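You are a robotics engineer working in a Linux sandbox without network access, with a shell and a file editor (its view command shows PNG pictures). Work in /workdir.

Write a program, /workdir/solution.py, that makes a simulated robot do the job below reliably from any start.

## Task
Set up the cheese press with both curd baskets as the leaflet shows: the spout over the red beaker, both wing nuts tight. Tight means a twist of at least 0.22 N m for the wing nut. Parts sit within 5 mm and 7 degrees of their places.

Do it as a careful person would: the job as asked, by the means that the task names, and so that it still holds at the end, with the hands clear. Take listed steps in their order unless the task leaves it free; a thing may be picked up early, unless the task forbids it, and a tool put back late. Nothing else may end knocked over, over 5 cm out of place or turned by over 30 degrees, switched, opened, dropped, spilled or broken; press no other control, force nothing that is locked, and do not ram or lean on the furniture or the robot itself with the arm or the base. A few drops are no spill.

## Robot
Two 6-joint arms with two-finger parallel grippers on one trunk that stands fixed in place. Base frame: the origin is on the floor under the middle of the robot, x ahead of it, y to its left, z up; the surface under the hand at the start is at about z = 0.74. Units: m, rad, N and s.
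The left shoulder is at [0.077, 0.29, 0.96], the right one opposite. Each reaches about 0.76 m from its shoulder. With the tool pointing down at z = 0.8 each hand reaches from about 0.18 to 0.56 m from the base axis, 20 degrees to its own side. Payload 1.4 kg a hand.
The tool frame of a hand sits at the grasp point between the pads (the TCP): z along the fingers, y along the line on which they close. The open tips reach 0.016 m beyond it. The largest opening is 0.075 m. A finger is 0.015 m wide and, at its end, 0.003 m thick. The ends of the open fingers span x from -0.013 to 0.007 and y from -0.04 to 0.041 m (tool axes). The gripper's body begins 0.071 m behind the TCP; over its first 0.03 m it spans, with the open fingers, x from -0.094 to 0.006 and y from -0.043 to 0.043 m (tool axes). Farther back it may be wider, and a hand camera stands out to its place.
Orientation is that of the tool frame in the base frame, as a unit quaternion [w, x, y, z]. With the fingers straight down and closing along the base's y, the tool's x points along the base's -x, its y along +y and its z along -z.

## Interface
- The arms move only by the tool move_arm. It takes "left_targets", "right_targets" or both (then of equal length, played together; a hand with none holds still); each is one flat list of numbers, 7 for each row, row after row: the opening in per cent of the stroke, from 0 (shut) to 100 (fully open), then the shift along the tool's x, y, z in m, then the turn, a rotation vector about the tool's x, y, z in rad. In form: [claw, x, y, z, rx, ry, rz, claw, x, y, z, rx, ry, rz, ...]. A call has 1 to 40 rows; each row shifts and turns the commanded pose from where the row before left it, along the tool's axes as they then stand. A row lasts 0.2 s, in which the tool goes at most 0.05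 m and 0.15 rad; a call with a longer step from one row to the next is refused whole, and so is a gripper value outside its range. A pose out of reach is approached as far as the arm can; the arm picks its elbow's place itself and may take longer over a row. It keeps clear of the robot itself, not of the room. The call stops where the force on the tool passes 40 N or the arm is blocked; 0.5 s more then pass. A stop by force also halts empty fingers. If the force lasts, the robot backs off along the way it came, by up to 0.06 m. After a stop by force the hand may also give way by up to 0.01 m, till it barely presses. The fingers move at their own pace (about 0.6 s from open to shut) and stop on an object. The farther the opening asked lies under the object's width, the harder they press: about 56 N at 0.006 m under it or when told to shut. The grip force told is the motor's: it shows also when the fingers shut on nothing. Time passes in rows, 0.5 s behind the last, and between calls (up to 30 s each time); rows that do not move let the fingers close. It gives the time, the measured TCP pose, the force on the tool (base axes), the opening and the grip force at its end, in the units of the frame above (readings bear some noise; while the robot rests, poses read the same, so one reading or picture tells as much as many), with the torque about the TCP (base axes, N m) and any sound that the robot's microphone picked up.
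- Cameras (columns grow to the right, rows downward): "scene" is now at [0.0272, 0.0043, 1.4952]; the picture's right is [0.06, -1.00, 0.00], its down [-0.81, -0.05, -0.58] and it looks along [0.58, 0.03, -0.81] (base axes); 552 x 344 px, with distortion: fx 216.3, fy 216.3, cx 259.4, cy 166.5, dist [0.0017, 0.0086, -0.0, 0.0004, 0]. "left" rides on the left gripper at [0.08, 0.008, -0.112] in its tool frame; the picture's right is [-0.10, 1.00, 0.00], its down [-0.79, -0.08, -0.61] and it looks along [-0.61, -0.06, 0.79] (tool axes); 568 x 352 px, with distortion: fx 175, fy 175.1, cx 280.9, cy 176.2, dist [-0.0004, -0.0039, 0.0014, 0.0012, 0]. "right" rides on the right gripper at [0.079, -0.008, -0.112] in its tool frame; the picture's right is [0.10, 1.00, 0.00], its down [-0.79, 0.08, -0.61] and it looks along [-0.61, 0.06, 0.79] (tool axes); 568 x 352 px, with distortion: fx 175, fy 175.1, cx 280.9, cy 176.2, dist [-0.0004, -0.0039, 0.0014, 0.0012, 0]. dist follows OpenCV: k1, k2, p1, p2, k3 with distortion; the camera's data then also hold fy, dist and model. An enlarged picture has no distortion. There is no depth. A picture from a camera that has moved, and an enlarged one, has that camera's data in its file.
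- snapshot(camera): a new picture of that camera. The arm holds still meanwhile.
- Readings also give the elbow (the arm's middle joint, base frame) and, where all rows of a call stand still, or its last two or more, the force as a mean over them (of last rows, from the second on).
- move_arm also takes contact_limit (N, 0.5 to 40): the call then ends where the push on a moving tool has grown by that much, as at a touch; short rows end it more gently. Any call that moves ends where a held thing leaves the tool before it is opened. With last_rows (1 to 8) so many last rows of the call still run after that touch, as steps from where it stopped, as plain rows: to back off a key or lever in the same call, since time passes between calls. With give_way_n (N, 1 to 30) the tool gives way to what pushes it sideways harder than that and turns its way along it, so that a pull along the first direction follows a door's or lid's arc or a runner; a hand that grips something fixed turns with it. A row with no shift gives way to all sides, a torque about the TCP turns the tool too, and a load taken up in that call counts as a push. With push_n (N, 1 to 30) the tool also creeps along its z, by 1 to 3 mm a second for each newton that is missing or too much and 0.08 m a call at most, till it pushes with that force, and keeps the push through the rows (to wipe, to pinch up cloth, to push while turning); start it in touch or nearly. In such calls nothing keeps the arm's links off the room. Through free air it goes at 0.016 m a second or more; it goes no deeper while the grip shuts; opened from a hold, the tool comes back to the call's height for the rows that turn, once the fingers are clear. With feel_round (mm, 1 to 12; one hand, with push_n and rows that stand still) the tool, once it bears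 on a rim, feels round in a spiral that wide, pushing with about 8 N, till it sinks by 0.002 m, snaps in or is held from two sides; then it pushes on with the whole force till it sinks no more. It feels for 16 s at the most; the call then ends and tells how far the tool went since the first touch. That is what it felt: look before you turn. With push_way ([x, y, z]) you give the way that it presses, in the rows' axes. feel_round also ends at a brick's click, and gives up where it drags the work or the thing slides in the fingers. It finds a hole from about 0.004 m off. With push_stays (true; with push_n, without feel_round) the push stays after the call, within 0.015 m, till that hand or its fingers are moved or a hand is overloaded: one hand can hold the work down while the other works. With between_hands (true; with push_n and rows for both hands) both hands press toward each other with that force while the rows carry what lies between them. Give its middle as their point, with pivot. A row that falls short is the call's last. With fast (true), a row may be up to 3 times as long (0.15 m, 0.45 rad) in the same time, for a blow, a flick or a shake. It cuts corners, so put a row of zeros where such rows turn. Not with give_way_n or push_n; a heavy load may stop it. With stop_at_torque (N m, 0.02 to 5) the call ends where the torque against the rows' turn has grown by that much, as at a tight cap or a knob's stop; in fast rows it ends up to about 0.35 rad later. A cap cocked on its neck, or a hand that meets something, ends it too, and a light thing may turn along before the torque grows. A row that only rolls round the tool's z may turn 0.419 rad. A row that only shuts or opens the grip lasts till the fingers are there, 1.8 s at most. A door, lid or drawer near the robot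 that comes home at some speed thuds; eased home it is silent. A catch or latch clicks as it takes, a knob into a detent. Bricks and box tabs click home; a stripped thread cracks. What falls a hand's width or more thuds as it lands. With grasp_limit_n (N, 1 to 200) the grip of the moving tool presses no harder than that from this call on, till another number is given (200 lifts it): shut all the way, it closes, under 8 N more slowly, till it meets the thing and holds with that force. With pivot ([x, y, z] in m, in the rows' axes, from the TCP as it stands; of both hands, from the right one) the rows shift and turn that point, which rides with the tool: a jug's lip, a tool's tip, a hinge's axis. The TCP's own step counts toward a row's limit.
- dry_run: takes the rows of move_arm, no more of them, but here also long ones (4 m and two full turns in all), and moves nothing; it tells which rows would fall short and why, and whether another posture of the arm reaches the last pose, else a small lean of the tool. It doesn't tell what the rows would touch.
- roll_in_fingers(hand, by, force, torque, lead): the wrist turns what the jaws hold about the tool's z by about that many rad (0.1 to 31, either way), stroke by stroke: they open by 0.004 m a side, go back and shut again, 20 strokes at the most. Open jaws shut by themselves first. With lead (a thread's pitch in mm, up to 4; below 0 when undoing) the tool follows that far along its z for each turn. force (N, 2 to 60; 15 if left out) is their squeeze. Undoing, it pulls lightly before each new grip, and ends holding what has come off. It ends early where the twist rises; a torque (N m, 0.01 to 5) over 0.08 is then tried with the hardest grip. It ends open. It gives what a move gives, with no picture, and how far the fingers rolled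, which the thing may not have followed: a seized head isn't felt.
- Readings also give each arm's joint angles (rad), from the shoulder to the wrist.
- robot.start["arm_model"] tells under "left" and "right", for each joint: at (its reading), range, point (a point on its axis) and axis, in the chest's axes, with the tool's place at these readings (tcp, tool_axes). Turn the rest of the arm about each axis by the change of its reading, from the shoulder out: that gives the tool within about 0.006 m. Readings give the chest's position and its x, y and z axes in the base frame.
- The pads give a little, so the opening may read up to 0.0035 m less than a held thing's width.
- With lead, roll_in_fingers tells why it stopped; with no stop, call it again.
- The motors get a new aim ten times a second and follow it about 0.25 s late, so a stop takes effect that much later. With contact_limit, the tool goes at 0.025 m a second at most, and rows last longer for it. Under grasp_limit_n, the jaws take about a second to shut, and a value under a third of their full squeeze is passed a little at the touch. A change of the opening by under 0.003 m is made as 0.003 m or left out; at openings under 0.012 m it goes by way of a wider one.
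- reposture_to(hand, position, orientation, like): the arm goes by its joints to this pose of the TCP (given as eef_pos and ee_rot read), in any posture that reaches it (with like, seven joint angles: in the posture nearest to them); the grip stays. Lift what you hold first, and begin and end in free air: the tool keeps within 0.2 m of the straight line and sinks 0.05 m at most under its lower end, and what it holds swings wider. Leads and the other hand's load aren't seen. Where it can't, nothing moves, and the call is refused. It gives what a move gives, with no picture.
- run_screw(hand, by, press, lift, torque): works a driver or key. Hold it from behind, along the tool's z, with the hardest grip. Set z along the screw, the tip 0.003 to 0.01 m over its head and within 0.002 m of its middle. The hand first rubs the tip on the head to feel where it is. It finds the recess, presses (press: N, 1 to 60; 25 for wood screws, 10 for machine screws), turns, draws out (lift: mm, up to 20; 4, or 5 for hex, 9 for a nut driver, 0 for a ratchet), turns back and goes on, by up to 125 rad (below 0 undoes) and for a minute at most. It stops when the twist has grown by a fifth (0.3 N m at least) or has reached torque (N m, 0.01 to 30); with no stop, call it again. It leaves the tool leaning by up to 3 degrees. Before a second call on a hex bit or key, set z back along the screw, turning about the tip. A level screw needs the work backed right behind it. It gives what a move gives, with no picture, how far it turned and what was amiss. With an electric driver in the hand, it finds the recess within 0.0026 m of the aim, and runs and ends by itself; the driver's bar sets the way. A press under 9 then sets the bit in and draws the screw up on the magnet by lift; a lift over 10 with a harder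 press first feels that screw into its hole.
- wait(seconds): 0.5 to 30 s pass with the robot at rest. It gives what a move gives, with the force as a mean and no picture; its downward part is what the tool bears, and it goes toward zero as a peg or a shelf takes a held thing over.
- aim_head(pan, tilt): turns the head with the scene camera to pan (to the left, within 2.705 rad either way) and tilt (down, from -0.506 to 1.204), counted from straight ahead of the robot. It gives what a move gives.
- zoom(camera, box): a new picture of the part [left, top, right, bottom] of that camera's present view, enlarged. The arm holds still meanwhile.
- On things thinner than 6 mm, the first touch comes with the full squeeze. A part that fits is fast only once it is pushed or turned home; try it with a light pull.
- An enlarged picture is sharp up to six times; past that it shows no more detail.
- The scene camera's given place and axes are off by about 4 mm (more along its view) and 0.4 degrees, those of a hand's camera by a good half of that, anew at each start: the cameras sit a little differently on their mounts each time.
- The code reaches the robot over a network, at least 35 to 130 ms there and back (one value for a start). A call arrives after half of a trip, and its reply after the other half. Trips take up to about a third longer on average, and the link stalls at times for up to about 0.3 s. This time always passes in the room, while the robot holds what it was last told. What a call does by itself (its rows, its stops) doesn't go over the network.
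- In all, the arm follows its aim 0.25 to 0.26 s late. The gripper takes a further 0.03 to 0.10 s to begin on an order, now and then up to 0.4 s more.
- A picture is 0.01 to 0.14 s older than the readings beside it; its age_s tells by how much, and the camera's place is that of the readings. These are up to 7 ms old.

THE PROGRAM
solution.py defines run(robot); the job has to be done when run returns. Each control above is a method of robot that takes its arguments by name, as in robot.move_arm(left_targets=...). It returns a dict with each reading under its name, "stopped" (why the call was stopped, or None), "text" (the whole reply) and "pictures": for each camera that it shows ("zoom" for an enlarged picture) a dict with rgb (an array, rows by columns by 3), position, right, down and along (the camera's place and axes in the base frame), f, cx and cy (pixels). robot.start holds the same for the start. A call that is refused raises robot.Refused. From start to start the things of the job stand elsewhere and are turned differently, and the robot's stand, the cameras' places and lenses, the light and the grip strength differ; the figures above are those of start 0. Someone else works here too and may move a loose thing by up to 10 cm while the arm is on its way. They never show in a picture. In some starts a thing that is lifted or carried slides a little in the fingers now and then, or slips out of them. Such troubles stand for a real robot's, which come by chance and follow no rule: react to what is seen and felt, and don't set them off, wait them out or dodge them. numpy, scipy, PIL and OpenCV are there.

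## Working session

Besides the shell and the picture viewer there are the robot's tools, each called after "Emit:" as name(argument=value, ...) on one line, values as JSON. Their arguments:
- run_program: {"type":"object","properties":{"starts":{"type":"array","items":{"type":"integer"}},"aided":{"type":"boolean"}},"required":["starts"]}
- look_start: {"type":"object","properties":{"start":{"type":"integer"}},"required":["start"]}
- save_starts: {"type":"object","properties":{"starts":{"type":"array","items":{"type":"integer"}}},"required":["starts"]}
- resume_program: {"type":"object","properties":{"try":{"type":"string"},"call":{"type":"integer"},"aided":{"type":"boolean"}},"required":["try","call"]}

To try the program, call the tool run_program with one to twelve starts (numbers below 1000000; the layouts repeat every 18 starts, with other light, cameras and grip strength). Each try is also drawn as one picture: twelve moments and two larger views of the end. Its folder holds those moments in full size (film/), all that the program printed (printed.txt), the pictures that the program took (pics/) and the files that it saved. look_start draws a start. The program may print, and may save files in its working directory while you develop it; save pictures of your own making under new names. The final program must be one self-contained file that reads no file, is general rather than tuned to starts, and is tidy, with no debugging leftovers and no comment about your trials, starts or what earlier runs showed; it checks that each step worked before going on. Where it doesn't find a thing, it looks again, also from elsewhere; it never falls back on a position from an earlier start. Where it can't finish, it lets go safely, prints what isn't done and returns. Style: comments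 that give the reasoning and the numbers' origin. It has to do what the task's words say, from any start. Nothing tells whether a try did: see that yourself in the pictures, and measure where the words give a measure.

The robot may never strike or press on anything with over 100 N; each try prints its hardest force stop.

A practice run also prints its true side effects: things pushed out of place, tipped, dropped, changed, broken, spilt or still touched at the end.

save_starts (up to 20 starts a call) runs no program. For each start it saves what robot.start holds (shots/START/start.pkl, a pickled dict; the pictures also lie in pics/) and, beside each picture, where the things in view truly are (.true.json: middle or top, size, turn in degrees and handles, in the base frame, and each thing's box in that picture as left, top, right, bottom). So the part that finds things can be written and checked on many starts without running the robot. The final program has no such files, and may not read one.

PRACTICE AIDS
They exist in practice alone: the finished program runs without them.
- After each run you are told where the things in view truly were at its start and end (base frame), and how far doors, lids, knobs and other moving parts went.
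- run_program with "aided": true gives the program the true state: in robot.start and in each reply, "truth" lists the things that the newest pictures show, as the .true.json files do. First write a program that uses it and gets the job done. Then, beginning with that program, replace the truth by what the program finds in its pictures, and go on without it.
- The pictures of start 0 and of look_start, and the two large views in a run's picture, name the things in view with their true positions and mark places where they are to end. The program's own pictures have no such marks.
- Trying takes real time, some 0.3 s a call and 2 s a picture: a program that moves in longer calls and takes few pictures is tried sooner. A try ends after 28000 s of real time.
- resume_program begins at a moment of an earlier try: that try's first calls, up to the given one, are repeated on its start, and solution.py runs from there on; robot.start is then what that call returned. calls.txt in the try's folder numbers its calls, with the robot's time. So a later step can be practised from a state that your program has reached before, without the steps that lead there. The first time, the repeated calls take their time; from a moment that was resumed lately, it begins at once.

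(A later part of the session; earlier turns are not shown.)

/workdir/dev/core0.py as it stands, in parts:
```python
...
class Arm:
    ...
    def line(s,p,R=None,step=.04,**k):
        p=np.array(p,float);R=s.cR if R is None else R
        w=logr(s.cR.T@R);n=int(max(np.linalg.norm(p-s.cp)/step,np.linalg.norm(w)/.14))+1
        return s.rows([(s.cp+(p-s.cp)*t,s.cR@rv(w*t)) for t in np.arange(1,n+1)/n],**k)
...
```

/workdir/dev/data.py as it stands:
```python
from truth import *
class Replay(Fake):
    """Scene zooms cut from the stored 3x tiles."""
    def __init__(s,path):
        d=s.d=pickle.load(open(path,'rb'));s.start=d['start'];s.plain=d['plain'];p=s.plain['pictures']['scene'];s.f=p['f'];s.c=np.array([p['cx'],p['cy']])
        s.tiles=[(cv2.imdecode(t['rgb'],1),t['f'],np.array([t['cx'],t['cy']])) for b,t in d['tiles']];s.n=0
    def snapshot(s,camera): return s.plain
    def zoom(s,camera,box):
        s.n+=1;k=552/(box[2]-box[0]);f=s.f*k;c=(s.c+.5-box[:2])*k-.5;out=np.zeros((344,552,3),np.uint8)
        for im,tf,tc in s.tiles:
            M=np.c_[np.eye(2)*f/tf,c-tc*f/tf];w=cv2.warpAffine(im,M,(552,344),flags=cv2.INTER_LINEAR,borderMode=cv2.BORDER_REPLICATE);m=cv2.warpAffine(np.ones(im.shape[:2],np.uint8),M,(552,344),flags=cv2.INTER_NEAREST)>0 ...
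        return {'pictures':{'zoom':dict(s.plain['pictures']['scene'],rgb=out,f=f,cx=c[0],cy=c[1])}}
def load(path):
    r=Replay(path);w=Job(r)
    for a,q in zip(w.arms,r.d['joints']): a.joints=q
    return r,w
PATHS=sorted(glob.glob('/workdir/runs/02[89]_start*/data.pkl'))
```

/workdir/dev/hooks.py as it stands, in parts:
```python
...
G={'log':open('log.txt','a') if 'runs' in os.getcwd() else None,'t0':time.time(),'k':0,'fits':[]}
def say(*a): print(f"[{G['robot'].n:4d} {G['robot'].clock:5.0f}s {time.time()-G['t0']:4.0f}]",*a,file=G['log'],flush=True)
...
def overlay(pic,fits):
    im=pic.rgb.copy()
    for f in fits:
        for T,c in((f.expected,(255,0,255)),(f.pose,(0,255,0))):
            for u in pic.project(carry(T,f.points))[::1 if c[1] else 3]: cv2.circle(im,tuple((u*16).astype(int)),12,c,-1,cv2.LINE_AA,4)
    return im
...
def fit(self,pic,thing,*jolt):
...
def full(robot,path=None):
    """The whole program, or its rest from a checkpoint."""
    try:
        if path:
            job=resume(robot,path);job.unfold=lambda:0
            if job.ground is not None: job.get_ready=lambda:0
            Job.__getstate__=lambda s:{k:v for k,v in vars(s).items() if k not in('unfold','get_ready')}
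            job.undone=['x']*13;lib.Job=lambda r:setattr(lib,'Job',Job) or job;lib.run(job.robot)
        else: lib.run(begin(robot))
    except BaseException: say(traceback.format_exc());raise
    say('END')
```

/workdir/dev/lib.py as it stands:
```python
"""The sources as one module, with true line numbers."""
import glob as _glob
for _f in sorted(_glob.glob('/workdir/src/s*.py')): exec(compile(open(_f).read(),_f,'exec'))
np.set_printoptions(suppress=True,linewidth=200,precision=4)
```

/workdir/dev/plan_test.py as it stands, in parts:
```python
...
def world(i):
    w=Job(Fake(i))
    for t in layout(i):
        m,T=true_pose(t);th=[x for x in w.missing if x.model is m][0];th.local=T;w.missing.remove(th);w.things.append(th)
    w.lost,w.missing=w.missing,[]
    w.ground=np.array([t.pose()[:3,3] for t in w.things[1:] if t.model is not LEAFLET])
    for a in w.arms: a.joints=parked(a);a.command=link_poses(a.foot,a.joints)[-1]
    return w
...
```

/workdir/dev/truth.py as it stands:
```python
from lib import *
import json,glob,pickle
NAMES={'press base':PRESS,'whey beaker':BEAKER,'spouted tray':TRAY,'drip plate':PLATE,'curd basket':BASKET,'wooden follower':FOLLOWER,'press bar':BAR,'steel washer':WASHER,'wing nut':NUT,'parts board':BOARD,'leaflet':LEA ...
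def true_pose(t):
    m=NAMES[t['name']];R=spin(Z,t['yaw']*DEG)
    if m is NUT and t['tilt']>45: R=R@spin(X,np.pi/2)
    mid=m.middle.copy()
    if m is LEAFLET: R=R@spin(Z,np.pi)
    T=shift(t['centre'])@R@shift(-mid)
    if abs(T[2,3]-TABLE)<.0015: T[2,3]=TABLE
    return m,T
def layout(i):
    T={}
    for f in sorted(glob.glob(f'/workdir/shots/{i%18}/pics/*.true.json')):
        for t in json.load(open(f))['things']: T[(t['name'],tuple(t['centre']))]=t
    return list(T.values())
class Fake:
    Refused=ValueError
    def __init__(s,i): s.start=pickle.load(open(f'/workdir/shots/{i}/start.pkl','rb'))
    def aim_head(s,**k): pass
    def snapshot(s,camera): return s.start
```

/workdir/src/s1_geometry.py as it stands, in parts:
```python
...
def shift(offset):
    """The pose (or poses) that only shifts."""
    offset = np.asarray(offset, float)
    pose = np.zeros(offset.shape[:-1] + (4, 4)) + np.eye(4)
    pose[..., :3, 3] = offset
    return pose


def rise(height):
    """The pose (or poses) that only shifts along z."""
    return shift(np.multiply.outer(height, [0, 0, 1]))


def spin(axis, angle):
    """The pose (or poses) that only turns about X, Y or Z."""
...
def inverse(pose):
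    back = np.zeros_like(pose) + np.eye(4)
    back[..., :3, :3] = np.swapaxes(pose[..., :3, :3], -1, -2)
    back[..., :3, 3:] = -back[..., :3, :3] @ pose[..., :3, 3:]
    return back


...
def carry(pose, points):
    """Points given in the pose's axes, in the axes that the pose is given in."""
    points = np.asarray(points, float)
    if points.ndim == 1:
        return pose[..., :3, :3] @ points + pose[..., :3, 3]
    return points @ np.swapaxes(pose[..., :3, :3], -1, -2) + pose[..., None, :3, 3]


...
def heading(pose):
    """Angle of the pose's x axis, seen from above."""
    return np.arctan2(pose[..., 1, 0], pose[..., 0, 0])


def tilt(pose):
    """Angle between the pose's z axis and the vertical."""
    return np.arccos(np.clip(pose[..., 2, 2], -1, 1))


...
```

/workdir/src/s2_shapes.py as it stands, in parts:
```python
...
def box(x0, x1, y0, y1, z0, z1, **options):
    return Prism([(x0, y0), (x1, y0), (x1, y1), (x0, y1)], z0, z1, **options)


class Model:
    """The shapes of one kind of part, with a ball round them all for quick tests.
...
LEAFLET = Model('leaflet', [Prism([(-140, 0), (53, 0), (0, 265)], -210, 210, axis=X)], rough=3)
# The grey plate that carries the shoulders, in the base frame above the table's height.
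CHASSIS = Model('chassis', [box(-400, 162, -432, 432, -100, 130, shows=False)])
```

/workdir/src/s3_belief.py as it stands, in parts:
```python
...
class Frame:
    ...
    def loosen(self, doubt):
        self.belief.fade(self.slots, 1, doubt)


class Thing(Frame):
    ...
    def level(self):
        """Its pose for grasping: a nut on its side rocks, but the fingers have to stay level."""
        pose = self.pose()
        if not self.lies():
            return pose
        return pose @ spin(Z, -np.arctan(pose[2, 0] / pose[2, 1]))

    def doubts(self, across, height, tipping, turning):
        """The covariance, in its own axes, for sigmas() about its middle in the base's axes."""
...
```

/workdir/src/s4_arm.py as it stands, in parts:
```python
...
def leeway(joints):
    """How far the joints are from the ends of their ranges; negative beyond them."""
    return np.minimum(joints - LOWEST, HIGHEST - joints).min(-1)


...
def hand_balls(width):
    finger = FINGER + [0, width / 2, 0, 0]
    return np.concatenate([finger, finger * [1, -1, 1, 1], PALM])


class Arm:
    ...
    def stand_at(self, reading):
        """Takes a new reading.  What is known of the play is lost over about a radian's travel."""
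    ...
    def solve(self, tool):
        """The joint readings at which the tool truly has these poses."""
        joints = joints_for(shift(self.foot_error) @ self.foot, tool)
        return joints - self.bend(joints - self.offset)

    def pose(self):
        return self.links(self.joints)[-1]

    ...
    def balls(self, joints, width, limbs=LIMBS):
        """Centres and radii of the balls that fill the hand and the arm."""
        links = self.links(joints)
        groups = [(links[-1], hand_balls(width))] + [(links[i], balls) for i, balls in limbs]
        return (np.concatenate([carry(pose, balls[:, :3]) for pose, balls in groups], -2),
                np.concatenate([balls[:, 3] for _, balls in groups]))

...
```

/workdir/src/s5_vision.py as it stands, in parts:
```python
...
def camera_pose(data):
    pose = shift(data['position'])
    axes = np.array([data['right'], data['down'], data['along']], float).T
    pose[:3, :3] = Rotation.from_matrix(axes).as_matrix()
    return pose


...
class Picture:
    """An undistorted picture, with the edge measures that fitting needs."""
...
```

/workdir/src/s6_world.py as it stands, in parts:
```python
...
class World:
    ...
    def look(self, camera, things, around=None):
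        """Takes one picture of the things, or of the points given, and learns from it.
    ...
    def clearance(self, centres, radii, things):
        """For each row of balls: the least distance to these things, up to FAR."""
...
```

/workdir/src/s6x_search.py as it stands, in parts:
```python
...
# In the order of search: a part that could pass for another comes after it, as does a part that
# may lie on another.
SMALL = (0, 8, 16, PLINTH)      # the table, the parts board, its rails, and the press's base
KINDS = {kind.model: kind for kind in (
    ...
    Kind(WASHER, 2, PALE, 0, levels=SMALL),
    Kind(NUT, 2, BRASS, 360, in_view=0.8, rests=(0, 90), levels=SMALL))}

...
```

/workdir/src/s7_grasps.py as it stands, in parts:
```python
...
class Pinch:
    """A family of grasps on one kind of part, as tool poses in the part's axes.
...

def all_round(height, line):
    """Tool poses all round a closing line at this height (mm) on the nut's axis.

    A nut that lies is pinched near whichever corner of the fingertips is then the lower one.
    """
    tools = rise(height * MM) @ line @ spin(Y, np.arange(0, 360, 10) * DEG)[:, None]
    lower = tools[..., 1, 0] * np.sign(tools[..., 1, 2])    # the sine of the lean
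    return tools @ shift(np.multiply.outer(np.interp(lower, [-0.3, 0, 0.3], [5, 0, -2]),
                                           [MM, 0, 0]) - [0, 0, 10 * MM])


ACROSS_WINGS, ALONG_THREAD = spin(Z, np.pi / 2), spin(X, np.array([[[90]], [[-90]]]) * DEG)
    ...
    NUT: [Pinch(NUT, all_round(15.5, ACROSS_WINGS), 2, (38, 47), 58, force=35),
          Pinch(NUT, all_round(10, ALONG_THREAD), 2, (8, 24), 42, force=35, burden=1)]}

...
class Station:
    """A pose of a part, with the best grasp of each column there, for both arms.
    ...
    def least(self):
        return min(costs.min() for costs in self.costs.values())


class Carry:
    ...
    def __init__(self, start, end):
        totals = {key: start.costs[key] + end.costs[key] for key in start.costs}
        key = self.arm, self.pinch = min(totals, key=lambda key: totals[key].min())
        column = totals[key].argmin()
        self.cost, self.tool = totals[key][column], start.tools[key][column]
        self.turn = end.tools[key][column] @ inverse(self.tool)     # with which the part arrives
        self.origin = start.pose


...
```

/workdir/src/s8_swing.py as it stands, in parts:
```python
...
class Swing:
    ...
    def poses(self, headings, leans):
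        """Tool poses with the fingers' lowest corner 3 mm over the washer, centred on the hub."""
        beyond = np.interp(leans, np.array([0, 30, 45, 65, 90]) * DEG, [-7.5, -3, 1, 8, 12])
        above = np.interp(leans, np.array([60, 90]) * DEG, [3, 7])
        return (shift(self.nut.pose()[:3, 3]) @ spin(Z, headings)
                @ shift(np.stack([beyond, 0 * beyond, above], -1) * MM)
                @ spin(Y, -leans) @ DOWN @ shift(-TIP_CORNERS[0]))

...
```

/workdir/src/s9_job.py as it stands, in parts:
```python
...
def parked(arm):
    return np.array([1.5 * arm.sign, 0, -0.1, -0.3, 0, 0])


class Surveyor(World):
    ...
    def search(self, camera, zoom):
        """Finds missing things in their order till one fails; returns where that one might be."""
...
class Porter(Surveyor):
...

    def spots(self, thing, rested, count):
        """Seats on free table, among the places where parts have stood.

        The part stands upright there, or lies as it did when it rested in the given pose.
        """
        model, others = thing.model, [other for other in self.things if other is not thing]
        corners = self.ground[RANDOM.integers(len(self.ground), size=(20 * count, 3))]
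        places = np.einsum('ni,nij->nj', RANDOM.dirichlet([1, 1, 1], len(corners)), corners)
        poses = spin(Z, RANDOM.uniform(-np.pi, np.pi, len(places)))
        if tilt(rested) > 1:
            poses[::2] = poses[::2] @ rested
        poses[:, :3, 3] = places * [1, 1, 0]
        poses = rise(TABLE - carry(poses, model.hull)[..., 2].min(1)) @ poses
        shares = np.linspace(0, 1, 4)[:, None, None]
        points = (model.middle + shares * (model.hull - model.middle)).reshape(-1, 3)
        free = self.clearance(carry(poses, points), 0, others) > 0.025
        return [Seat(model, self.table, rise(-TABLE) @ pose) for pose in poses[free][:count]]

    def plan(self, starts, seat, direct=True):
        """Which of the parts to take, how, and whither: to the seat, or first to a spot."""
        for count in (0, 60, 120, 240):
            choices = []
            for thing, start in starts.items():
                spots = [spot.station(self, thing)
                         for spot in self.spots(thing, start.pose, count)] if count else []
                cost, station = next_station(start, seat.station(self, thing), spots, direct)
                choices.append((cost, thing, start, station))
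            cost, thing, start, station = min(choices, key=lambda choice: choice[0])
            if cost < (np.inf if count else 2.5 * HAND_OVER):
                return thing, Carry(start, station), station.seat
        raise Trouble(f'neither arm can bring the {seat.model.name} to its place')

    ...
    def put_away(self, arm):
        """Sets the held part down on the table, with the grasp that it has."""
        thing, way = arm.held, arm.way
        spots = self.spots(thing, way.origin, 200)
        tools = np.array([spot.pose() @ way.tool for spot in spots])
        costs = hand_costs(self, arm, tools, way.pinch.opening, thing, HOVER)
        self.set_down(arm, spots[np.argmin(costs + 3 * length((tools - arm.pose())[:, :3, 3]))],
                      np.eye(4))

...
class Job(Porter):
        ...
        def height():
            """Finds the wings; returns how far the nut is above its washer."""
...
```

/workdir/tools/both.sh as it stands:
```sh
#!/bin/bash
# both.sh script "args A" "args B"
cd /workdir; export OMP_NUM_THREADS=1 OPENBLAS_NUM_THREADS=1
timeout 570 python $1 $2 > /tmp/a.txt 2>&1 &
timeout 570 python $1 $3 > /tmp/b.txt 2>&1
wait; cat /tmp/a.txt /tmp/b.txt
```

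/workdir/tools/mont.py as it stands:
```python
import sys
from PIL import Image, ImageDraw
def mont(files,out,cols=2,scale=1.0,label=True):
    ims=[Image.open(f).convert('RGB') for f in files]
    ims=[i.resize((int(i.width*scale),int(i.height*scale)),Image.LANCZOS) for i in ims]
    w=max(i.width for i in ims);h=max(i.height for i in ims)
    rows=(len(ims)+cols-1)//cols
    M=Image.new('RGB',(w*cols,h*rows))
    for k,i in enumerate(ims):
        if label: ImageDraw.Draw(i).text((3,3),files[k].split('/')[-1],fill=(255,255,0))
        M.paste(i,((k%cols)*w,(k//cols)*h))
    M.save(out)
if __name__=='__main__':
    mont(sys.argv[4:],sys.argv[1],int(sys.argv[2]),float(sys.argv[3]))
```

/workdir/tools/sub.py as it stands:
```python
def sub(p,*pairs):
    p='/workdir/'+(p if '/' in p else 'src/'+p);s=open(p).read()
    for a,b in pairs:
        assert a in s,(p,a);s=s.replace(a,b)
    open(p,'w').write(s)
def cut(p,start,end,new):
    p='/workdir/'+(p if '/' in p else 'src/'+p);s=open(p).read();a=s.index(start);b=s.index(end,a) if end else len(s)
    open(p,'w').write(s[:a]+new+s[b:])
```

View /workdir/view/a.png

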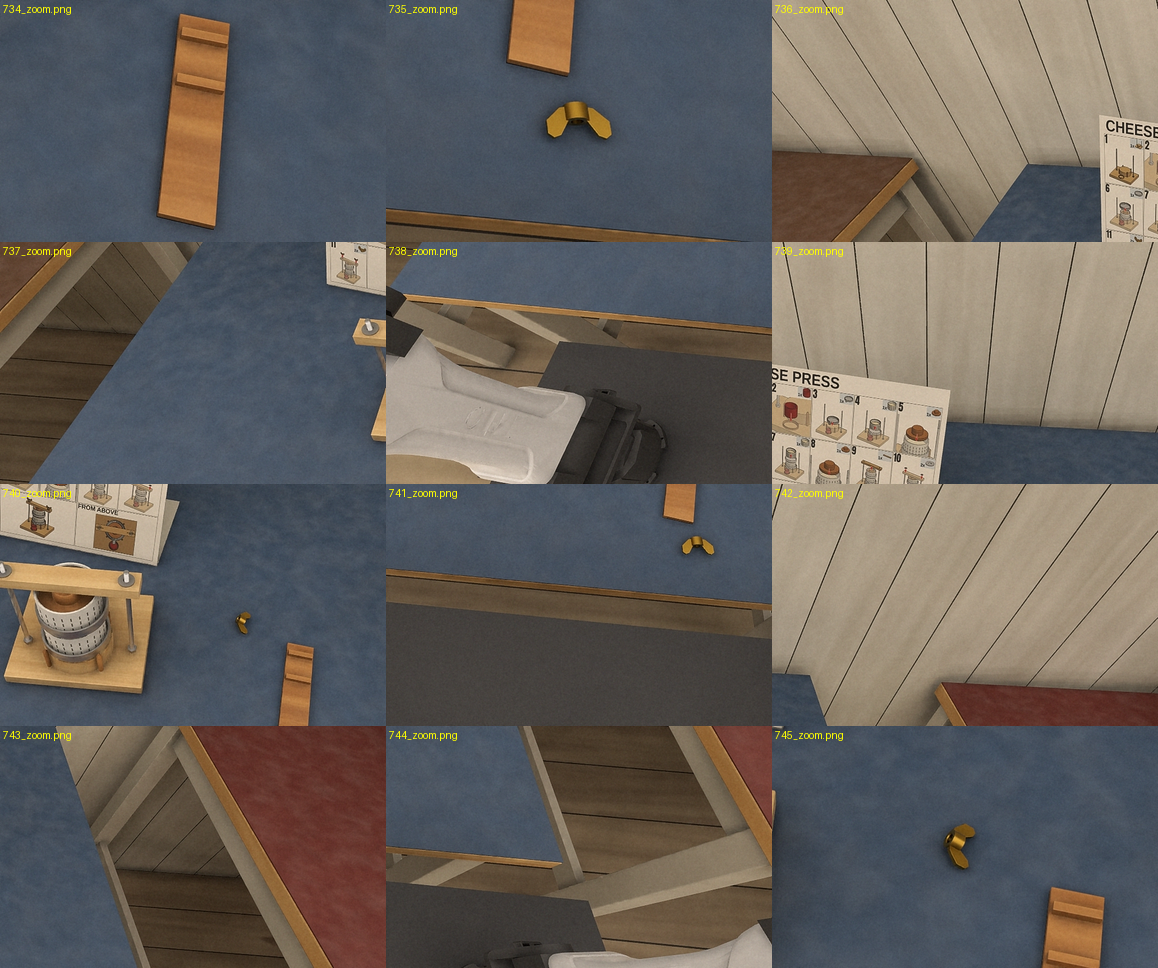

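```bash
cd /workdir; cat runs/030_start3/pics/745_zoom.json | head -c 1500; ls runs/030_start3/pics/745*; ls runs/030_start3/*.pkl; cat > dev/t20.py <<'E'
from hooks import *
from PIL import Image
job=pickle.load(open('/workdir/runs/030_start3/cp0674.pkl','rb'))
for a in job.arms: a.offset,a.sag,a.foot_error,a.play=np.split(a.errors,[6,11,14])
d=json.load(open('/workdir/runs/030_start3/pics/745_zoom.json'));rgb=np.array(Image.open('/workdir/runs/030_start3/pics/745_zoom.png').convert('RGB'))
pic=Picture(job.scene,rgb,d['f'],(d['cx'],d['cy']))
nut=max(job.all(NUT),key=lambda t:t.pose()[0,3]);G['quiet']=True
for a in job.arms: a.joints=parked(a)
res=[]
for yaw in range(-40,21,15):
  for tx in (75,90,105,120):
    for roll in (-20,0,20):
        T=spin(Z,yaw*DEG)@spin(X,tx*DEG)@spin(Z,roll*DEG);T=shift([.561,-.089,.747])@T@shift(-NUT.middle)
        nut.put(None,T,np.zeros((6,6)));nut.loosen(nut.doubts(3,1,8,8));f=job.fit(pic,nut);P=job.scene.pose()@f.pose
        res.append((f.score,np.degrees(tilt(P)),np.degrees(np.arcsin(P[2,0])),carry(P,NUT.middle),carry(P,NUT.hull)[:,2].min(),f))
res.sort(key=lambda r:-r[0])
for r in res[:6]: print(r[:5])
im=overlay(pic,[res[0][5]])[110:240,220:350];cv2.imwrite('/workdir/view/b.png',cv2.resize(im,None,fx=4,fy=4)[...,::-1])
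E
cd dev; python t20.py
```

```text
{"position": [0.0298, 0.0077, 1.499], "right": [0.1007, -0.9949, 0.0], "down": [-0.7806, -0.079, -0.6201], "along": [0.6169, 0.0625, -0.7846], "f": 1515.0, "cx": 21.6, "cy": 86.7, "age_s": 0.037}runs/030_start3/pics/745_zoom.json
runs/030_start3/pics/745_zoom.png
runs/030_start3/cp0008.pkl
runs/030_start3/cp0083.pkl
runs/030_start3/cp0121.pkl
runs/030_start3/cp0171.pkl
runs/030_start3/cp0217.pkl
runs/030_start3/cp0261.pkl
runs/030_start3/cp0301.pkl
runs/030_start3/cp0353.pkl
runs/030_start3/cp0405.pkl
runs/030_start3/cp0512.pkl
runs/030_start3/cp0623.pkl
runs/030_start3/cp0674.pkl
(np.float64(0.8730657448384177), np.float64(118.3137696170908), np.float64(-0.11998456076242342), array([ 0.5615, -0.0872,  0.7471]), np.float64(0.7399101536114665))
(np.float64(0.8659339275642667), np.float64(118.00541274020583), np.float64(-0.19440905391843502), array([ 0.5614, -0.0872,  0.7471]), np.float64(0.7399479898127834))
(np.float64(0.8483865038707383), np.float64(117.99163056197976), np.float64(-0.45017350225824687), array([ 0.5609, -0.0872,  0.7478]), np.float64(0.7406524500507824))
(np.float64(0.8460900589110171), np.float64(118.02364418563383), np.float64(-0.18586558863073466), array([ 0.5614, -0.0873,  0.747 ]), np.float64(0.7398520983110968))
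(np.float64(0.8444902923662753), np.float64(117.82069497501972), np.float64(-0.12599543729827192), array([ 0.5614, -0.0873,  0.7471]), np.float64(0.7399181834890887))
(np.float64(0.8436102009926946), np.float64(118.48369474677153), np.float64(0.05419827660834837), array([ 0.5615, -0.0872,  0.7471]), np.float64(0.7399309039922808))
```

```bash
cd /workdir
rm -f view/*; cat > dev/t21.py <<'E'
from plan_test import *
ims=[]
for i in (2,10):
    w=world(i);im=np.full((700,500,3),255,np.uint8)
    px=lambda p:np.int32(np.stack([250-(p[...,1]-.1)*1000,600-p[...,0]*1000],-1))
    for t in w.things:
        for s in t.model.shapes:
            h=Model('',[s]).hull;cv2.polylines(im,[cv2.convexHull(px(carry(t.pose(),h)))],True,(0,0,0))
        print(i,t.model.name,t.pose()[:3,3].round(3),round(heading(t.pose())/DEG),round(tilt(t.pose())/DEG)) if t.model in(PRESS,NUT) else 0
    ims.append(im[100:520])
cv2.imwrite('/workdir/view/a.png',np.hstack(ims))
E
cd dev; python t21.py; cd ..; python tools/mont.py view/b.png 2 1 shots/2/pics/000_scene.png shots/10/pics/000_scene.png
```

```text
2 press [0.367 0.113 0.737] 178 0
2 wing nut [0.181 0.04  0.748] 147 90
2 wing nut [ 0.602 -0.118  0.748] -75 90
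10 press [0.355 0.073 0.737] -88 0
10 wing nut [0.17  0.117 0.748] 65 90
10 wing nut [ 0.427 -0.303  0.748] 162 90
```

View /workdir/view/a.png

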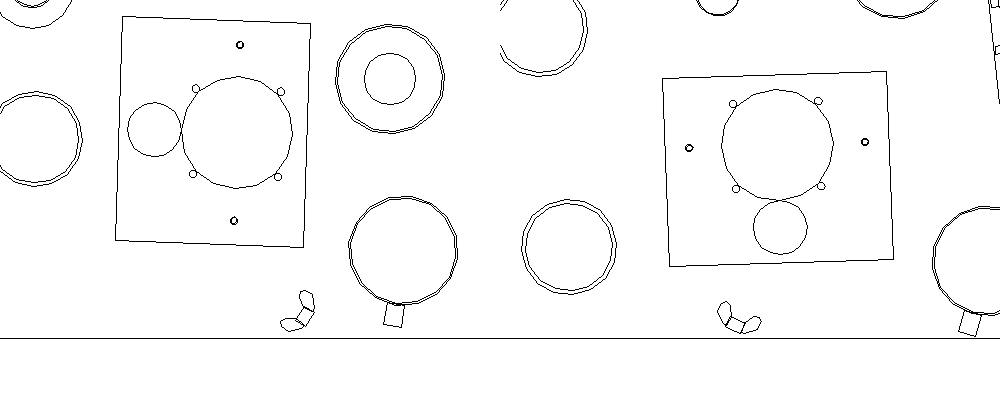

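View /workdir/view/b.png

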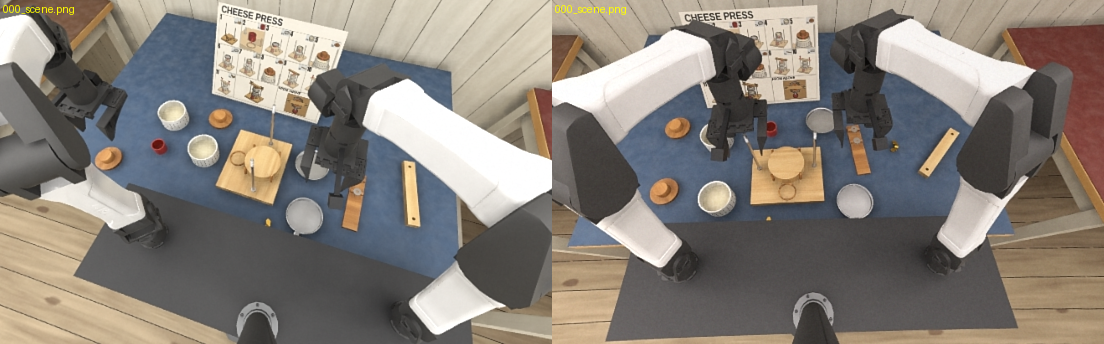

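```bash
cd /workdir; rm -f view/*; python - <<'E'
import json,glob,numpy as np
out=[]
for f in glob.glob('runs/0[123]*/pics/*.json'):
    if 'true' in f: continue
    d=json.load(open(f));p=np.array(d['position'])
    if p[2]>1.3 or p[0]<.2: continue
    R=np.array([d['right'],d['down'],d['along']])
    pts=np.array([[.161,y,.86] for y in np.linspace(-.43,.43,30)]);l=(pts-p)@R.T
    u=d['f']*l[:,:2]/l[:,2:].clip(.01)+[d['cx'],d['cy']];ok=(l[:,2]>0)&(u>0).all(1)&(u<[568,352]).all(1)
    if ok.sum()>1: out.append((round((p[2]-.868)/(p[0]-.161),2),int(ok.sum()),f,p.round(2)))
out.sort(key=lambda o:o[0])
for o in out[:12]: print(o)
E
```

```text
(np.float64(0.12), 9, 'runs/030_start3/pics/1168_zoom.json', array([0.57, 0.33, 0.92]))
(np.float64(0.12), 9, 'runs/030_start3/pics/1164_zoom.json', array([0.57, 0.33, 0.92]))
(np.float64(0.12), 9, 'runs/030_start3/pics/1166_zoom.json', array([0.57, 0.33, 0.92]))
(np.float64(0.13), 13, 'runs/026_start1/pics/1323_left.json', array([0.55, 0.18, 0.92]))
(np.float64(0.13), 13, 'runs/026_start1/pics/1304_left.json', array([0.55, 0.17, 0.92]))
(np.float64(0.13), 13, 'runs/026_start1/pics/1372_left.json', array([0.55, 0.17, 0.92]))
(np.float64(0.14), 13, 'runs/026_start1/pics/1167_left.json', array([0.55, 0.17, 0.92]))
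(np.float64(0.14), 14, 'runs/026_start1/pics/1477_left.json', array([0.55, 0.17, 0.92]))
(np.float64(0.14), 13, 'runs/026_start1/pics/1283_left.json', array([0.55, 0.17, 0.92]))
(np.float64(0.14), 13, 'runs/026_start1/pics/1236_left.json', array([0.55, 0.17, 0.92]))
(np.float64(0.14), 13, 'runs/026_start1/pics/1395_left.json', array([0.55, 0.18, 0.92]))
(np.float64(0.14), 14, 'runs/026_start1/pics/1451_left.json', array([0.55, 0.17, 0.92]))
```

```bash
cd /workdir; python tools/mont.py view/a.png 2 1 runs/030_start3/pics/1168_zoom.png runs/030_start3/pics/1164_zoom.png runs/030_start3/pics/1166_zoom.png runs/026_start1/pics/1323_left.png; for k in 1164 1166 1168; do cat runs/030_start3/pics/${k}_zoom.json; echo; done
```

```text
{"position": [0.5664, 0.3326, 0.9168], "right": [0.9065, 0.3101, 0.2862], "down": [-0.1648, -0.3644, 0.9165], "along": [0.3885, -0.8781, -0.2793], "f": 321.7, "cx": 556.7, "cy": 5.6, "age_s": 0.03}
{"position": [0.5664, 0.3326, 0.9167], "right": [0.9066, 0.3101, 0.2862], "down": [-0.1648, -0.3644, 0.9165], "along": [0.3885, -0.8781, -0.2793], "f": 321.7, "cx": 556.7, "cy": 5.6, "age_s": 0.046}
{"position": [0.5665, 0.3326, 0.9167], "right": [0.9066, 0.3101, 0.2863], "down": [-0.1648, -0.3644, 0.9165], "along": [0.3884, -0.8782, -0.2792], "f": 321.7, "cx": 556.7, "cy": 5.6, "age_s": 0.039}
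```

View /workdir/view/a.png

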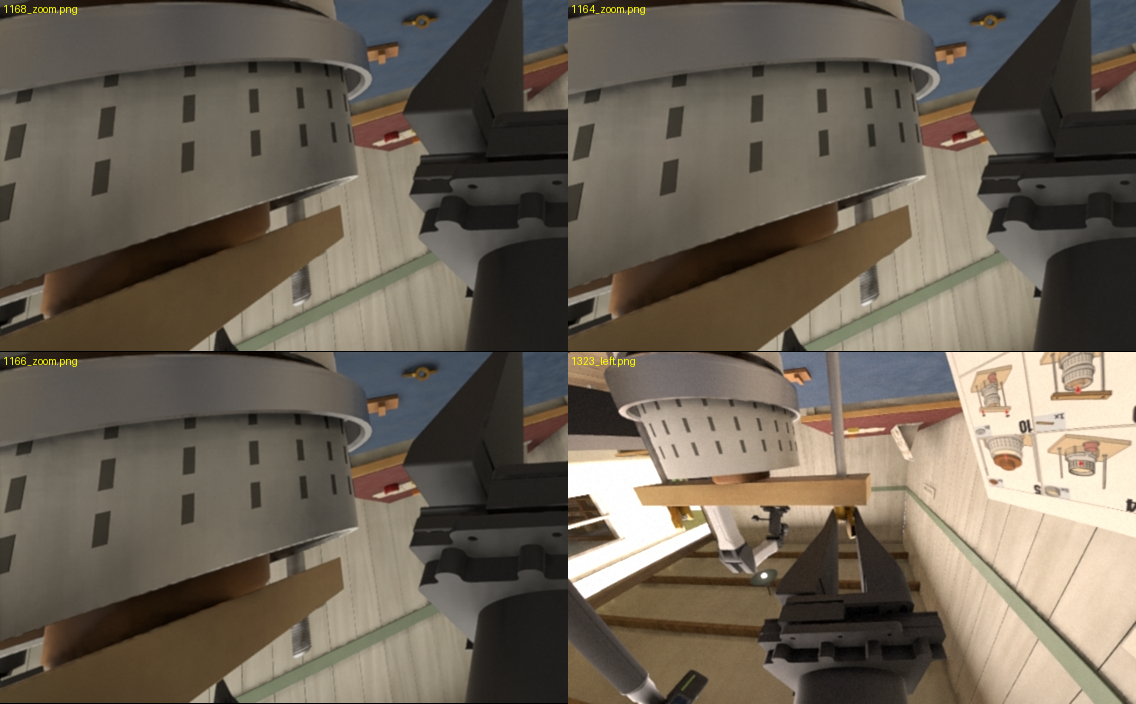

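```bash
cd /workdir; python - <<'E'
import sys;sys.path.insert(0,'/workdir/tools')
from sub import *
sub('s6x_search.py',("rests=(0, 90), levels","rests=(0, 90, 118), levels"),
("# may lie on another.\n","# may lie on another.  A nut stands, lies on its hub, or leans from its hub onto both wings.\n"))
sub('s7_grasps.py',("def all_round(height, line):","def all_round(height, line, overlap=6):"),
('''    """Tool poses all round a closing line at this height (mm) on the nut's axis.

    A nut''','''    """Tool poses all round a closing line at this height (mm) on the nut's axis.

    The fingertips reach by overlap (mm) beyond that line.  A nut'''),
(" that lies is pinched near whichever corner of the fingertips is then the lower one."," that lies is pinched near\n    whichever corner of the fingertips is then the lower one."),
("np.arange(0, 360, 10) * DEG)[:, None]\n    lower","np.arange(0, 360, 5) * DEG)[:, None]\n    lower"),
("[MM, 0, 0]) - [0, 0, 10 * MM])","[MM, 0, 0]) - [0, 0, (16 - overlap) * MM])"),
("          Pinch(NUT, all_round(10, ALONG_THREAD), 2, (8, 24), 42, force=35, burden=1)]}",
"          Pinch(NUT, all_round(10, ALONG_THREAD), 2, (8, 24), 42, force=35, burden=1),\n          Pinch(NUT, all_round(14, ACROSS_WINGS, 3), 2, (38, 47), 58, force=35, burden=4)]}"))
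sub('s9_job.py',("def spots(self, thing, rested, count):","def spots(self, thing, count):"),
('''        """Seats on free table, among the places where parts have stood.

        The part stands upright there, or lies as it did when it rested in the given pose.
        """''','''        """Seats on free table, among the places where parts have stood; a nut may also lie."""'''),
("        if tilt(rested) > 1:\n            poses[::2] = poses[::2] @ rested\n","        if model is NUT:\n            poses[::2] = poses[::2] @ spin(X, np.pi / 2)\n"),
("self.spots(thing, start.pose, count)","self.spots(thing, count)"),("self.spots(thing, way.origin, 200)","self.spots(thing, 200)"))
sub('s7_grasps.py',("        self.origin = start.pose\n",""))
sub('dev/hooks.py',("    say('END')","    import resource;u=resource.getrusage(resource.RUSAGE_SELF);say('END cpu',round(u.ru_utime+u.ru_stime),'MB',u.ru_maxrss//1024)"))
E
tools/both.sh dev/plan_test.py "2 7 8 12 13" "10 11 14 15 16 17"
```

```text
2 win:r0/3.5/40>-50 win:l1/4.2/-15>-15+l0/2.1/-35>55 sw l170 sw l170 7s
7 PULL:r [-31. -17.   0.] grip [ 91.  -3. 107.] lean 60 q [ 0.3  0.5  0.4 -1.9  0.5  0.3] free 41 bar:r0/0.4/10>10+r2/3.5/-40>-40 was:r0/3.4/50>50 win:r0/2.5/20>20+r0/2.1/-35>55 sw l140 sw r140 6s
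8 bar:r0/0.4/0>0+l0/1.4/20>20 win:l0/4.6/0>90 sw l150 sw l170 5s
12 bar:r0/0.9/0>0+l0/1.0/20>20 sw l140 sw l170 5s
13 PULL:l [-33.  12.   0.] grip [-92.  -1. 107.] lean 60 q [-0.8  0.3  0.7 -1.8  0.8  0.6] free 50 bar:r3/4.1/50>50 was:r0/4.1/50>60 win:r0/0.4/0>0+r0/2.4/-25>65 win:r0/1.6/40>40+r0/2.3/-35>55 sw l130 sw l170 9s
10 win:FAIL sw r170 14s
11 bar:r2/3.2/50>50 was:r0/4.0/50>60 win:l0/1.4/30>30+l0/2.1/-35>55 sw l170 sw l160 6s
14 bar:r0/0.3/0>0+l0/1.1/10>10 win:l0/4.5/0>90 win:r0/1.7/-20>-20+l0/2.3/35>-55 sw l170 sw l170 7s
15 bar:r0/0.4/0>0+l1/1.8/35>35 win:r0/4.1/10>80 sw l140 sw l170 5s
16 PULL:l [-32.  15.   0.] grip [-89.   4. 107.] lean 60 q [-0.3  0.3  0.7 -1.7 -0.8 -0.7] free 50 was:r0/3.4/50>50 win:r0/0.8/25>25+r0/2.1/-35>55 sw l140 sw l170 6s
17 win:r1/2.6/-20>-20+r0/2.5/-20>70 sw l170 sw l170 6s
```

```bash
cd /workdir; cat > dev/t22.py <<'E'
from plan_test import *
w=world(10);nut=min(w.all(NUT),key=lambda t:t.pose()[0,3])
for k,pinch in enumerate(PINCHES[NUT][:2]):
  for arm in w.arms:
    tools=(nut.level()@pinch.tools).reshape(-1,4,4);tools=tools[tools[:,2,2]<-.5]
    for T in tools:
        q=arm.solve(np.stack([T,rise(HOVER)@T]))
        if leeway(q).min()<-.1: continue
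        c,r=arm.balls(q,pinch.opening);r2=r+np.r_[(0.016 - hand_balls(0)[:, 2]) / 20, [0.01] * 10].clip(0, 0.01)
        rooms=[(t.model.name,round(w.clearance(c,r2,[t]).min()*1e3),round(w.clearance(c,r,[t]).min()*1e3)) for t in w.things if t is not nut]
        if min(x[1] for x in rooms)>-12: print(k,arm.side,'lean',round(np.degrees(np.arcsin(-T[2,0]))),'camdir',T[:2,0].round(2),'lee',leeway(q).round(2),q[0].round(2),[x for x in rooms if x[1]<20])
E
cd dev; python t22.py
```

```text
0 left lean -5 camdir [-0.9   0.42] lee [0.75 0.79] [-0.88  0.45  0.73 -1.1  -0.04  0.45] [('chassis', -8, 0), ('press', 6, 8)]
0 left lean -10 camdir [-0.89  0.42] lee [0.83 0.82] [-0.86  0.52  0.65 -1.01 -0.07  0.42] [('chassis', -1, -1), ('press', 6, 7)]
0 left lean -15 camdir [-0.88  0.41] lee [0.88 0.74] [-0.85  0.58  0.57 -0.92 -0.1   0.4 ] [('chassis', -3, -2), ('press', 6, 7)]
0 left lean -20 camdir [-0.85  0.4 ] lee [0.79 0.65] [-0.83  0.66  0.49 -0.82 -0.13  0.37] [('chassis', -3, -3), ('press', -3, 1)]
0 right lean -5 camdir [-0.9   0.42] lee [0.48 0.48] [ 1.14  0.84  0.   -0.84  0.09 -1.58] [('chassis', -8, 0), ('press', 6, 8)]
0 right lean -10 camdir [-0.89  0.42] lee [0.51 0.51] [ 1.11  0.85  0.   -0.85  0.17 -1.55] [('chassis', -1, -1), ('press', 6, 7)]
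0 right lean -15 camdir [-0.88  0.41] lee [0.54 0.54] [ 1.08  0.87 -0.   -0.85  0.26 -1.52] [('chassis', -3, -2), ('press', 6, 7)]
0 right lean -20 camdir [-0.85  0.4 ] lee [0.58 0.58] [ 1.05  0.89 -0.01 -0.85  0.35 -1.48] [('chassis', -3, -3), ('press', -3, 1)]
```

```bash
cd /workdir; rm -f view/*; cat > dev/t23.py <<'E'
from hooks import *
import glob
p=sorted(glob.glob('/workdir/runs/030_start1/cp*.pkl'))[-1]
job=pickle.load(open(p,'rb'));arm=job.arms[0]
for a in job.arms: a.offset,a.sag,a.foot_error,a.play=np.split(a.errors,[6,11,14])
f='/workdir/runs/026_start1/pics/1323_left';d=json.load(open(f+'.json'));im=cv2.imread(f+'.png');im=np.uint8(255*(im/255)**.5)
arm.stand_at(arm.camera.bias@camera_pose(d)@inverse(arm.camera.mount));C=arm.camera.pose()
im=cv2.resize(im,None,fx=5,fy=5,interpolation=cv2.INTER_CUBIC)
for z in(.868,.84,.80,.76,.74):
    l=carry(inverse(C),[[.161,y,z] for y in np.linspace(-.43,.43,60)]);u=5*(d['f']*l[:,:2]/l[:,2:].clip(.01)+[d['cx'],d['cy']]+.5)
    for x in u[l[:,2]>.02]: cv2.circle(im,tuple(x.astype(int)),3,(0,0,255),-1)
cv2.imwrite('/workdir/view/a.png',im[:600,:700][::-1,::-1])
E
cd dev; python t23.py
```

```text
(no output)
```

View /workdir/view/a.png

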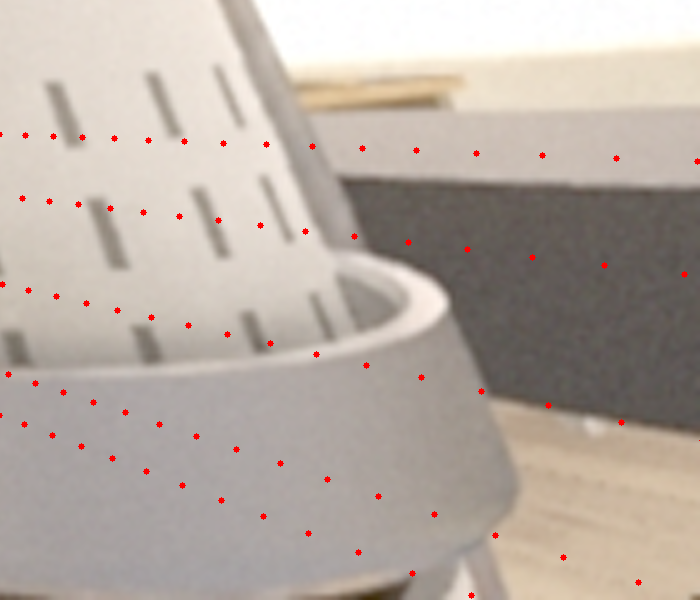

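```bash
cd /workdir; python - <<'E'
import sys;sys.path.insert(0,'/workdir/tools')
from sub import *
sub('s2_shapes.py',("box(-400, 162, -432, 432, -100, 130, shows=False)","box(-400, 162, -432, 432, 56, 126, shows=False)"))
E
tools/both.sh dev/plan_test.py "2 0 1 3 4" "10 5 6 9"
```

```text
2 win:r0/3.5/40>-50 win:l1/3.3/-15>-15+l0/2.1/-35>55 sw l170 sw l170 6s
0 bar:r1/3.2/50>50 win:r0/4.5/-35>55 win:r0/4.5/15>75 sw l170 sw l170 4s
1 was:r0/3.1/45>45 win:r0/0.6/0>0+l0/1.4/35>35 sw l130 sw l170 8s
3 bar:r0/0.3/0>0+l1/2.0/35>35 was:l0/3.4/50>50 win:r0/3.1/40>-50 win:r0/0.7/-5>-5+l0/2.3/45>-45 sw l150 sw l170 7s
4 bar:r0/0.3/0>0+l0/1.9/35>35 win:l0/0.9/25>25+l0/2.3/-30>60 sw l125 sw l160 7s
10 win:FAIL sw r170 14s
5 sw l170 sw r160 4s
6 bar:r0/0.4/10>10+r3/4.0/50>50 was:r0/3.9/50>60 win:r0/3.5/0>90 win:r0/3.9/5>85 sw l140 sw r140 5s
9 win:r0/4.1/5>85 sw l150 sw l170 5s
```

```bash
cd /workdir/dev; python t22.py; cat > t24.py <<'E'
from plan_test import *
w=world(10);nut=min(w.all(NUT),key=lambda t:t.pose()[0,3])
print(Station(w,nut,nut.level()).least())
ghosts=[w.add(m,w.press.pose()) for m in(PRESS,STACK)]
print(Station(w,nut,nut.level()).least())
E
python t24.py
```

```text
0 left lean 0 camdir [-0.91  0.42] lee [0.67 0.71] [-0.91  0.39  0.81 -1.2  -0.    0.47] [('chassis', -11, -4), ('press', 8, 9)]
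0 left lean -5 camdir [-0.9   0.42] lee [0.75 0.79] [-0.88  0.45  0.73 -1.1  -0.04  0.45] [('chassis', -4, 1), ('press', 6, 8)]
0 left lean -10 camdir [-0.89  0.42] lee [0.83 0.82] [-0.86  0.52  0.65 -1.01 -0.07  0.42] [('chassis', 0, 0), ('press', 6, 7)]
0 left lean -15 camdir [-0.88  0.41] lee [0.88 0.74] [-0.85  0.58  0.57 -0.92 -0.1   0.4 ] [('chassis', -1, 0), ('press', 6, 7)]
0 left lean -20 camdir [-0.85  0.4 ] lee [0.79 0.65] [-0.83  0.66  0.49 -0.82 -0.13  0.37] [('chassis', -1, 0), ('press', -3, 1)]
0 right lean 0 camdir [-0.91  0.42] lee [0.45 0.45] [ 1.18  0.83 -0.   -0.83  0.   -1.61] [('chassis', -11, -4), ('press', 8, 9)]
0 right lean -5 camdir [-0.9   0.42] lee [0.48 0.48] [ 1.14  0.84  0.   -0.84  0.09 -1.58] [('chassis', -4, 1), ('press', 6, 8)]
0 right lean -10 camdir [-0.89  0.42] lee [0.51 0.51] [ 1.11  0.85  0.   -0.85  0.17 -1.55] [('chassis', 0, 0), ('press', 6, 7)]
0 right lean -15 camdir [-0.88  0.41] lee [0.54 0.54] [ 1.08  0.87 -0.   -0.85  0.26 -1.52] [('chassis', -1, 0), ('press', 6, 7)]
0 right lean -20 camdir [-0.85  0.4 ] lee [0.58 0.58] [ 1.05  0.89 -0.01 -0.85  0.35 -1.48] [('chassis', -1, 0), ('press', -3, 1)]
inf
inf
```

```bash
cd /workdir; cat dev/data.py; cat dev/t17.py; python - <<'E'
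import sys;sys.path.insert(0,'/workdir/tools')
from sub import *
sub('s2_shapes.py',("CHASSIS = Model('chassis', [box(-400, 162, -432, 432, 56, 126, shows=False)])",
"CHASSIS = Model('chassis', [box(-400, 162.5, -432, 432, 56, 120, shows=False),\n                            box(162.3, 162.5, -200, 200, 119.8, 120)], rough=1)"),
("in the base frame above the table's height.\n","in the base frame above the table's height.\n# The middle of its front edge serves as a landmark.\n"))
E
cat > dev/t25.py <<'E'
from data import *
import sys
for s in sys.argv[1:]:
    f=glob.glob(f'/workdir/runs/02[89]_start{s}/data.pkl')[0];D=pickle.load(open(f,'rb'))
    print(s)
E
```

```text
from truth import *
class Replay(Fake):
    """Scene zooms cut from the stored 3x tiles."""
        d=s.d=pickle.load(open(path,'rb'));s.start=d['start'];s.plain=d['plain'];p=s.plain['pictures']['scene'];s.f=p['f'];s.c=np.array([p['cx'],p['cy']])
        s.tiles=[(cv2.imdecode(t['rgb'],1),t['f'],np.array([t['cx'],t['cy']])) for b,t in d['tiles']];s.n=0
    def snapshot(s,camera): return s.plain
    def zoom(s,camera,box):
        s.n+=1;k=552/(box[2]-box[0]);f=s.f*k;c=(s.c+.5-box[:2])*k-.5;out=np.zeros((344,552,3),np.uint8)
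        for im,tf,tc in s.tiles:
            M=np.c_[np.eye(2)*f/tf,c-tc*f/tf];w=cv2.warpAffine(im,M,(552,344),flags=cv2.INTER_LINEAR,borderMode=cv2.BORDER_REPLICATE);m=cv2.warpAffine(np.ones(im.shape[:2],np.uint8),M,(552,344),flags=cv2.INTER_NEAREST)>0;out[m]=w[m]
        return {'pictures':{'zoom':dict(s.plain['pictures']['scene'],rgb=out,f=f,cx=c[0],cy=c[1])}}
def load(path):
    r=Replay(path);w=Job(r)
    for a,q in zip(w.arms,r.d['joints']): a.joints=q
    return r,w
PATHS=sorted(glob.glob('/workdir/runs/02[89]_start*/data.pkl'))
from data import *
import time,sys
_m=Search.merits;_f=World.fit
for p in PATHS:
    if sys.argv[1:] and p[-11:-9] not in sys.argv[1:]: continue
    r,w=load(p);t0=time.time();s=Search(w,w.scene,3);out=['init%.0f'%(time.time()-t0)]
    for th in list(w.missing):
        m=th.model;t1=time.time();left=s.find(th);T=[true_pose(t)[1] for t in r.d['truth'] if NAMES[t['name']] is m];err=''
        def wrong(P):
            if not T: return ''
            g=min([gap(x,P) for x in T],key=lambda g:length(g[:3]));a=0 if m.round else wrapped(length(g[3:]),np.pi if m in(BAR,NUT) else 2*np.pi)
            return f'E{length(g[:3])*1e3:.0f}/{a/DEG:.0f}' if length(g[:3])>(.03 if m is LEAFLET else .013) or abs(a)>.12 else ''
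        good=[t for t in s.trials if not wrong(t[2])];bad=[t for t in s.trials if wrong(t[2])]
        def f(ts):
            if not ts: return '-'
            t=max(ts,key=lambda t:t[0]);return f'{t[0]*100:.0f}'+'p'*bool(t[1])
        out.append(m.name[:4]+':'+f(good)+'/'+f(bad)+('!MISS%d'%len(left) if th in w.missing else wrong(th.pose()))+(f'({time.time()-t1:.0f}s)' if time.time()-t1>4 else ''))
    print(p[-11:-9],' '.join(out),'%.0fs'%(time.time()-t0),r.n,flush=True)
    im=s.picture.rgb.copy()
    for th in w.things[1:]:
        for u in s.picture.project(carry(inverse(w.scene.pose())@th.pose(),w.outline(w.scene,th,s.picture)[0][0])): cv2.circle(im,tuple(u.astype(int)),1,(0,255,0),-1)
    cv2.imwrite(f'/tmp/det{p[-11:-9]}.jpg',im[...,::-1]);cv2.imwrite(f'/tmp/tint{p[-11:-9]}.png',np.array([(160,60,0),(230,230,230),(60,140,220),(0,255,255),(0,0,255),(60,60,60)],np.uint8)[s.tints]//(2-s.table[...,None]))
```

```bash
cd /workdir; cat > dev/t25.py <<'E'
from data import *
import sys
for p in PATHS:
    if p[-11:-9] not in sys.argv[1:]: continue
    out=[]
    for use in(0,1):
        r,w=load(p);sc=w.look(w.scene,[w.table]) if use else ''
        w.search(w.scene,3);e=[]
        for th in w.things[1:]:
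            T=[true_pose(t)[1] for t in r.d['truth'] if NAMES[t['name']] is th.model]
            if T and th.pose()[0,3]<.37 and th.model in(BASKET,FOLLOWER,TRAY,BEAKER,PLATE): e.append(min([(th.pose()-x)[:2,3] for x in T],key=length))
        out.append(f'{sc} {(np.mean(e,0)*1e3).round(1)} {len(w.missing)}')
    print(p[-11:-9],*out,flush=True)
E
tools/both.sh dev/t25.py "18 19 20 23 26" "28 31 32 35"
```

```text
18  [-1.8 -2.7] 11 [np.float64(0.8129261671418138)] [ 0.7 -0.4] 11
19  [ 3.2 -6. ] 0 [np.float64(0.8467156202689265)] [-0.3 -3.1] 0
numpy/_core/fromnumeric.py:3860: RuntimeWarning: Mean of empty slice.
  return _methods._mean(a, axis=axis, dtype=dtype,
numpy/_core/_methods.py:144: RuntimeWarning: invalid value encountered in scalar divide
  ret = ret.dtype.type(ret / rcount)
20  nan 11 [np.float64(0.8318935858284743)] [ -0.1 -14.1] 11
23  nan 0 [np.float64(0.9685955418807485)] nan 0
26  [6.5 2.1] 0 [np.float64(0.8612020010230927)] [-0.8  2.7] 0
28  [2.3 0.4] 11 [np.float64(0.8052082681713676)] [-0.2  1.1] 11
31  [1.  1.5] 0 [np.float64(0.9691417349819746)] [-0.5  6. ] 0
32  [ 2.  -1.1] 0 [np.float64(0.7988679014804939)] [-0.1 12.5] 0
35  [-4.7 -1.1] 1 [np.float64(0.7629950809156111)] [-0.4 -2.5] 1
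```

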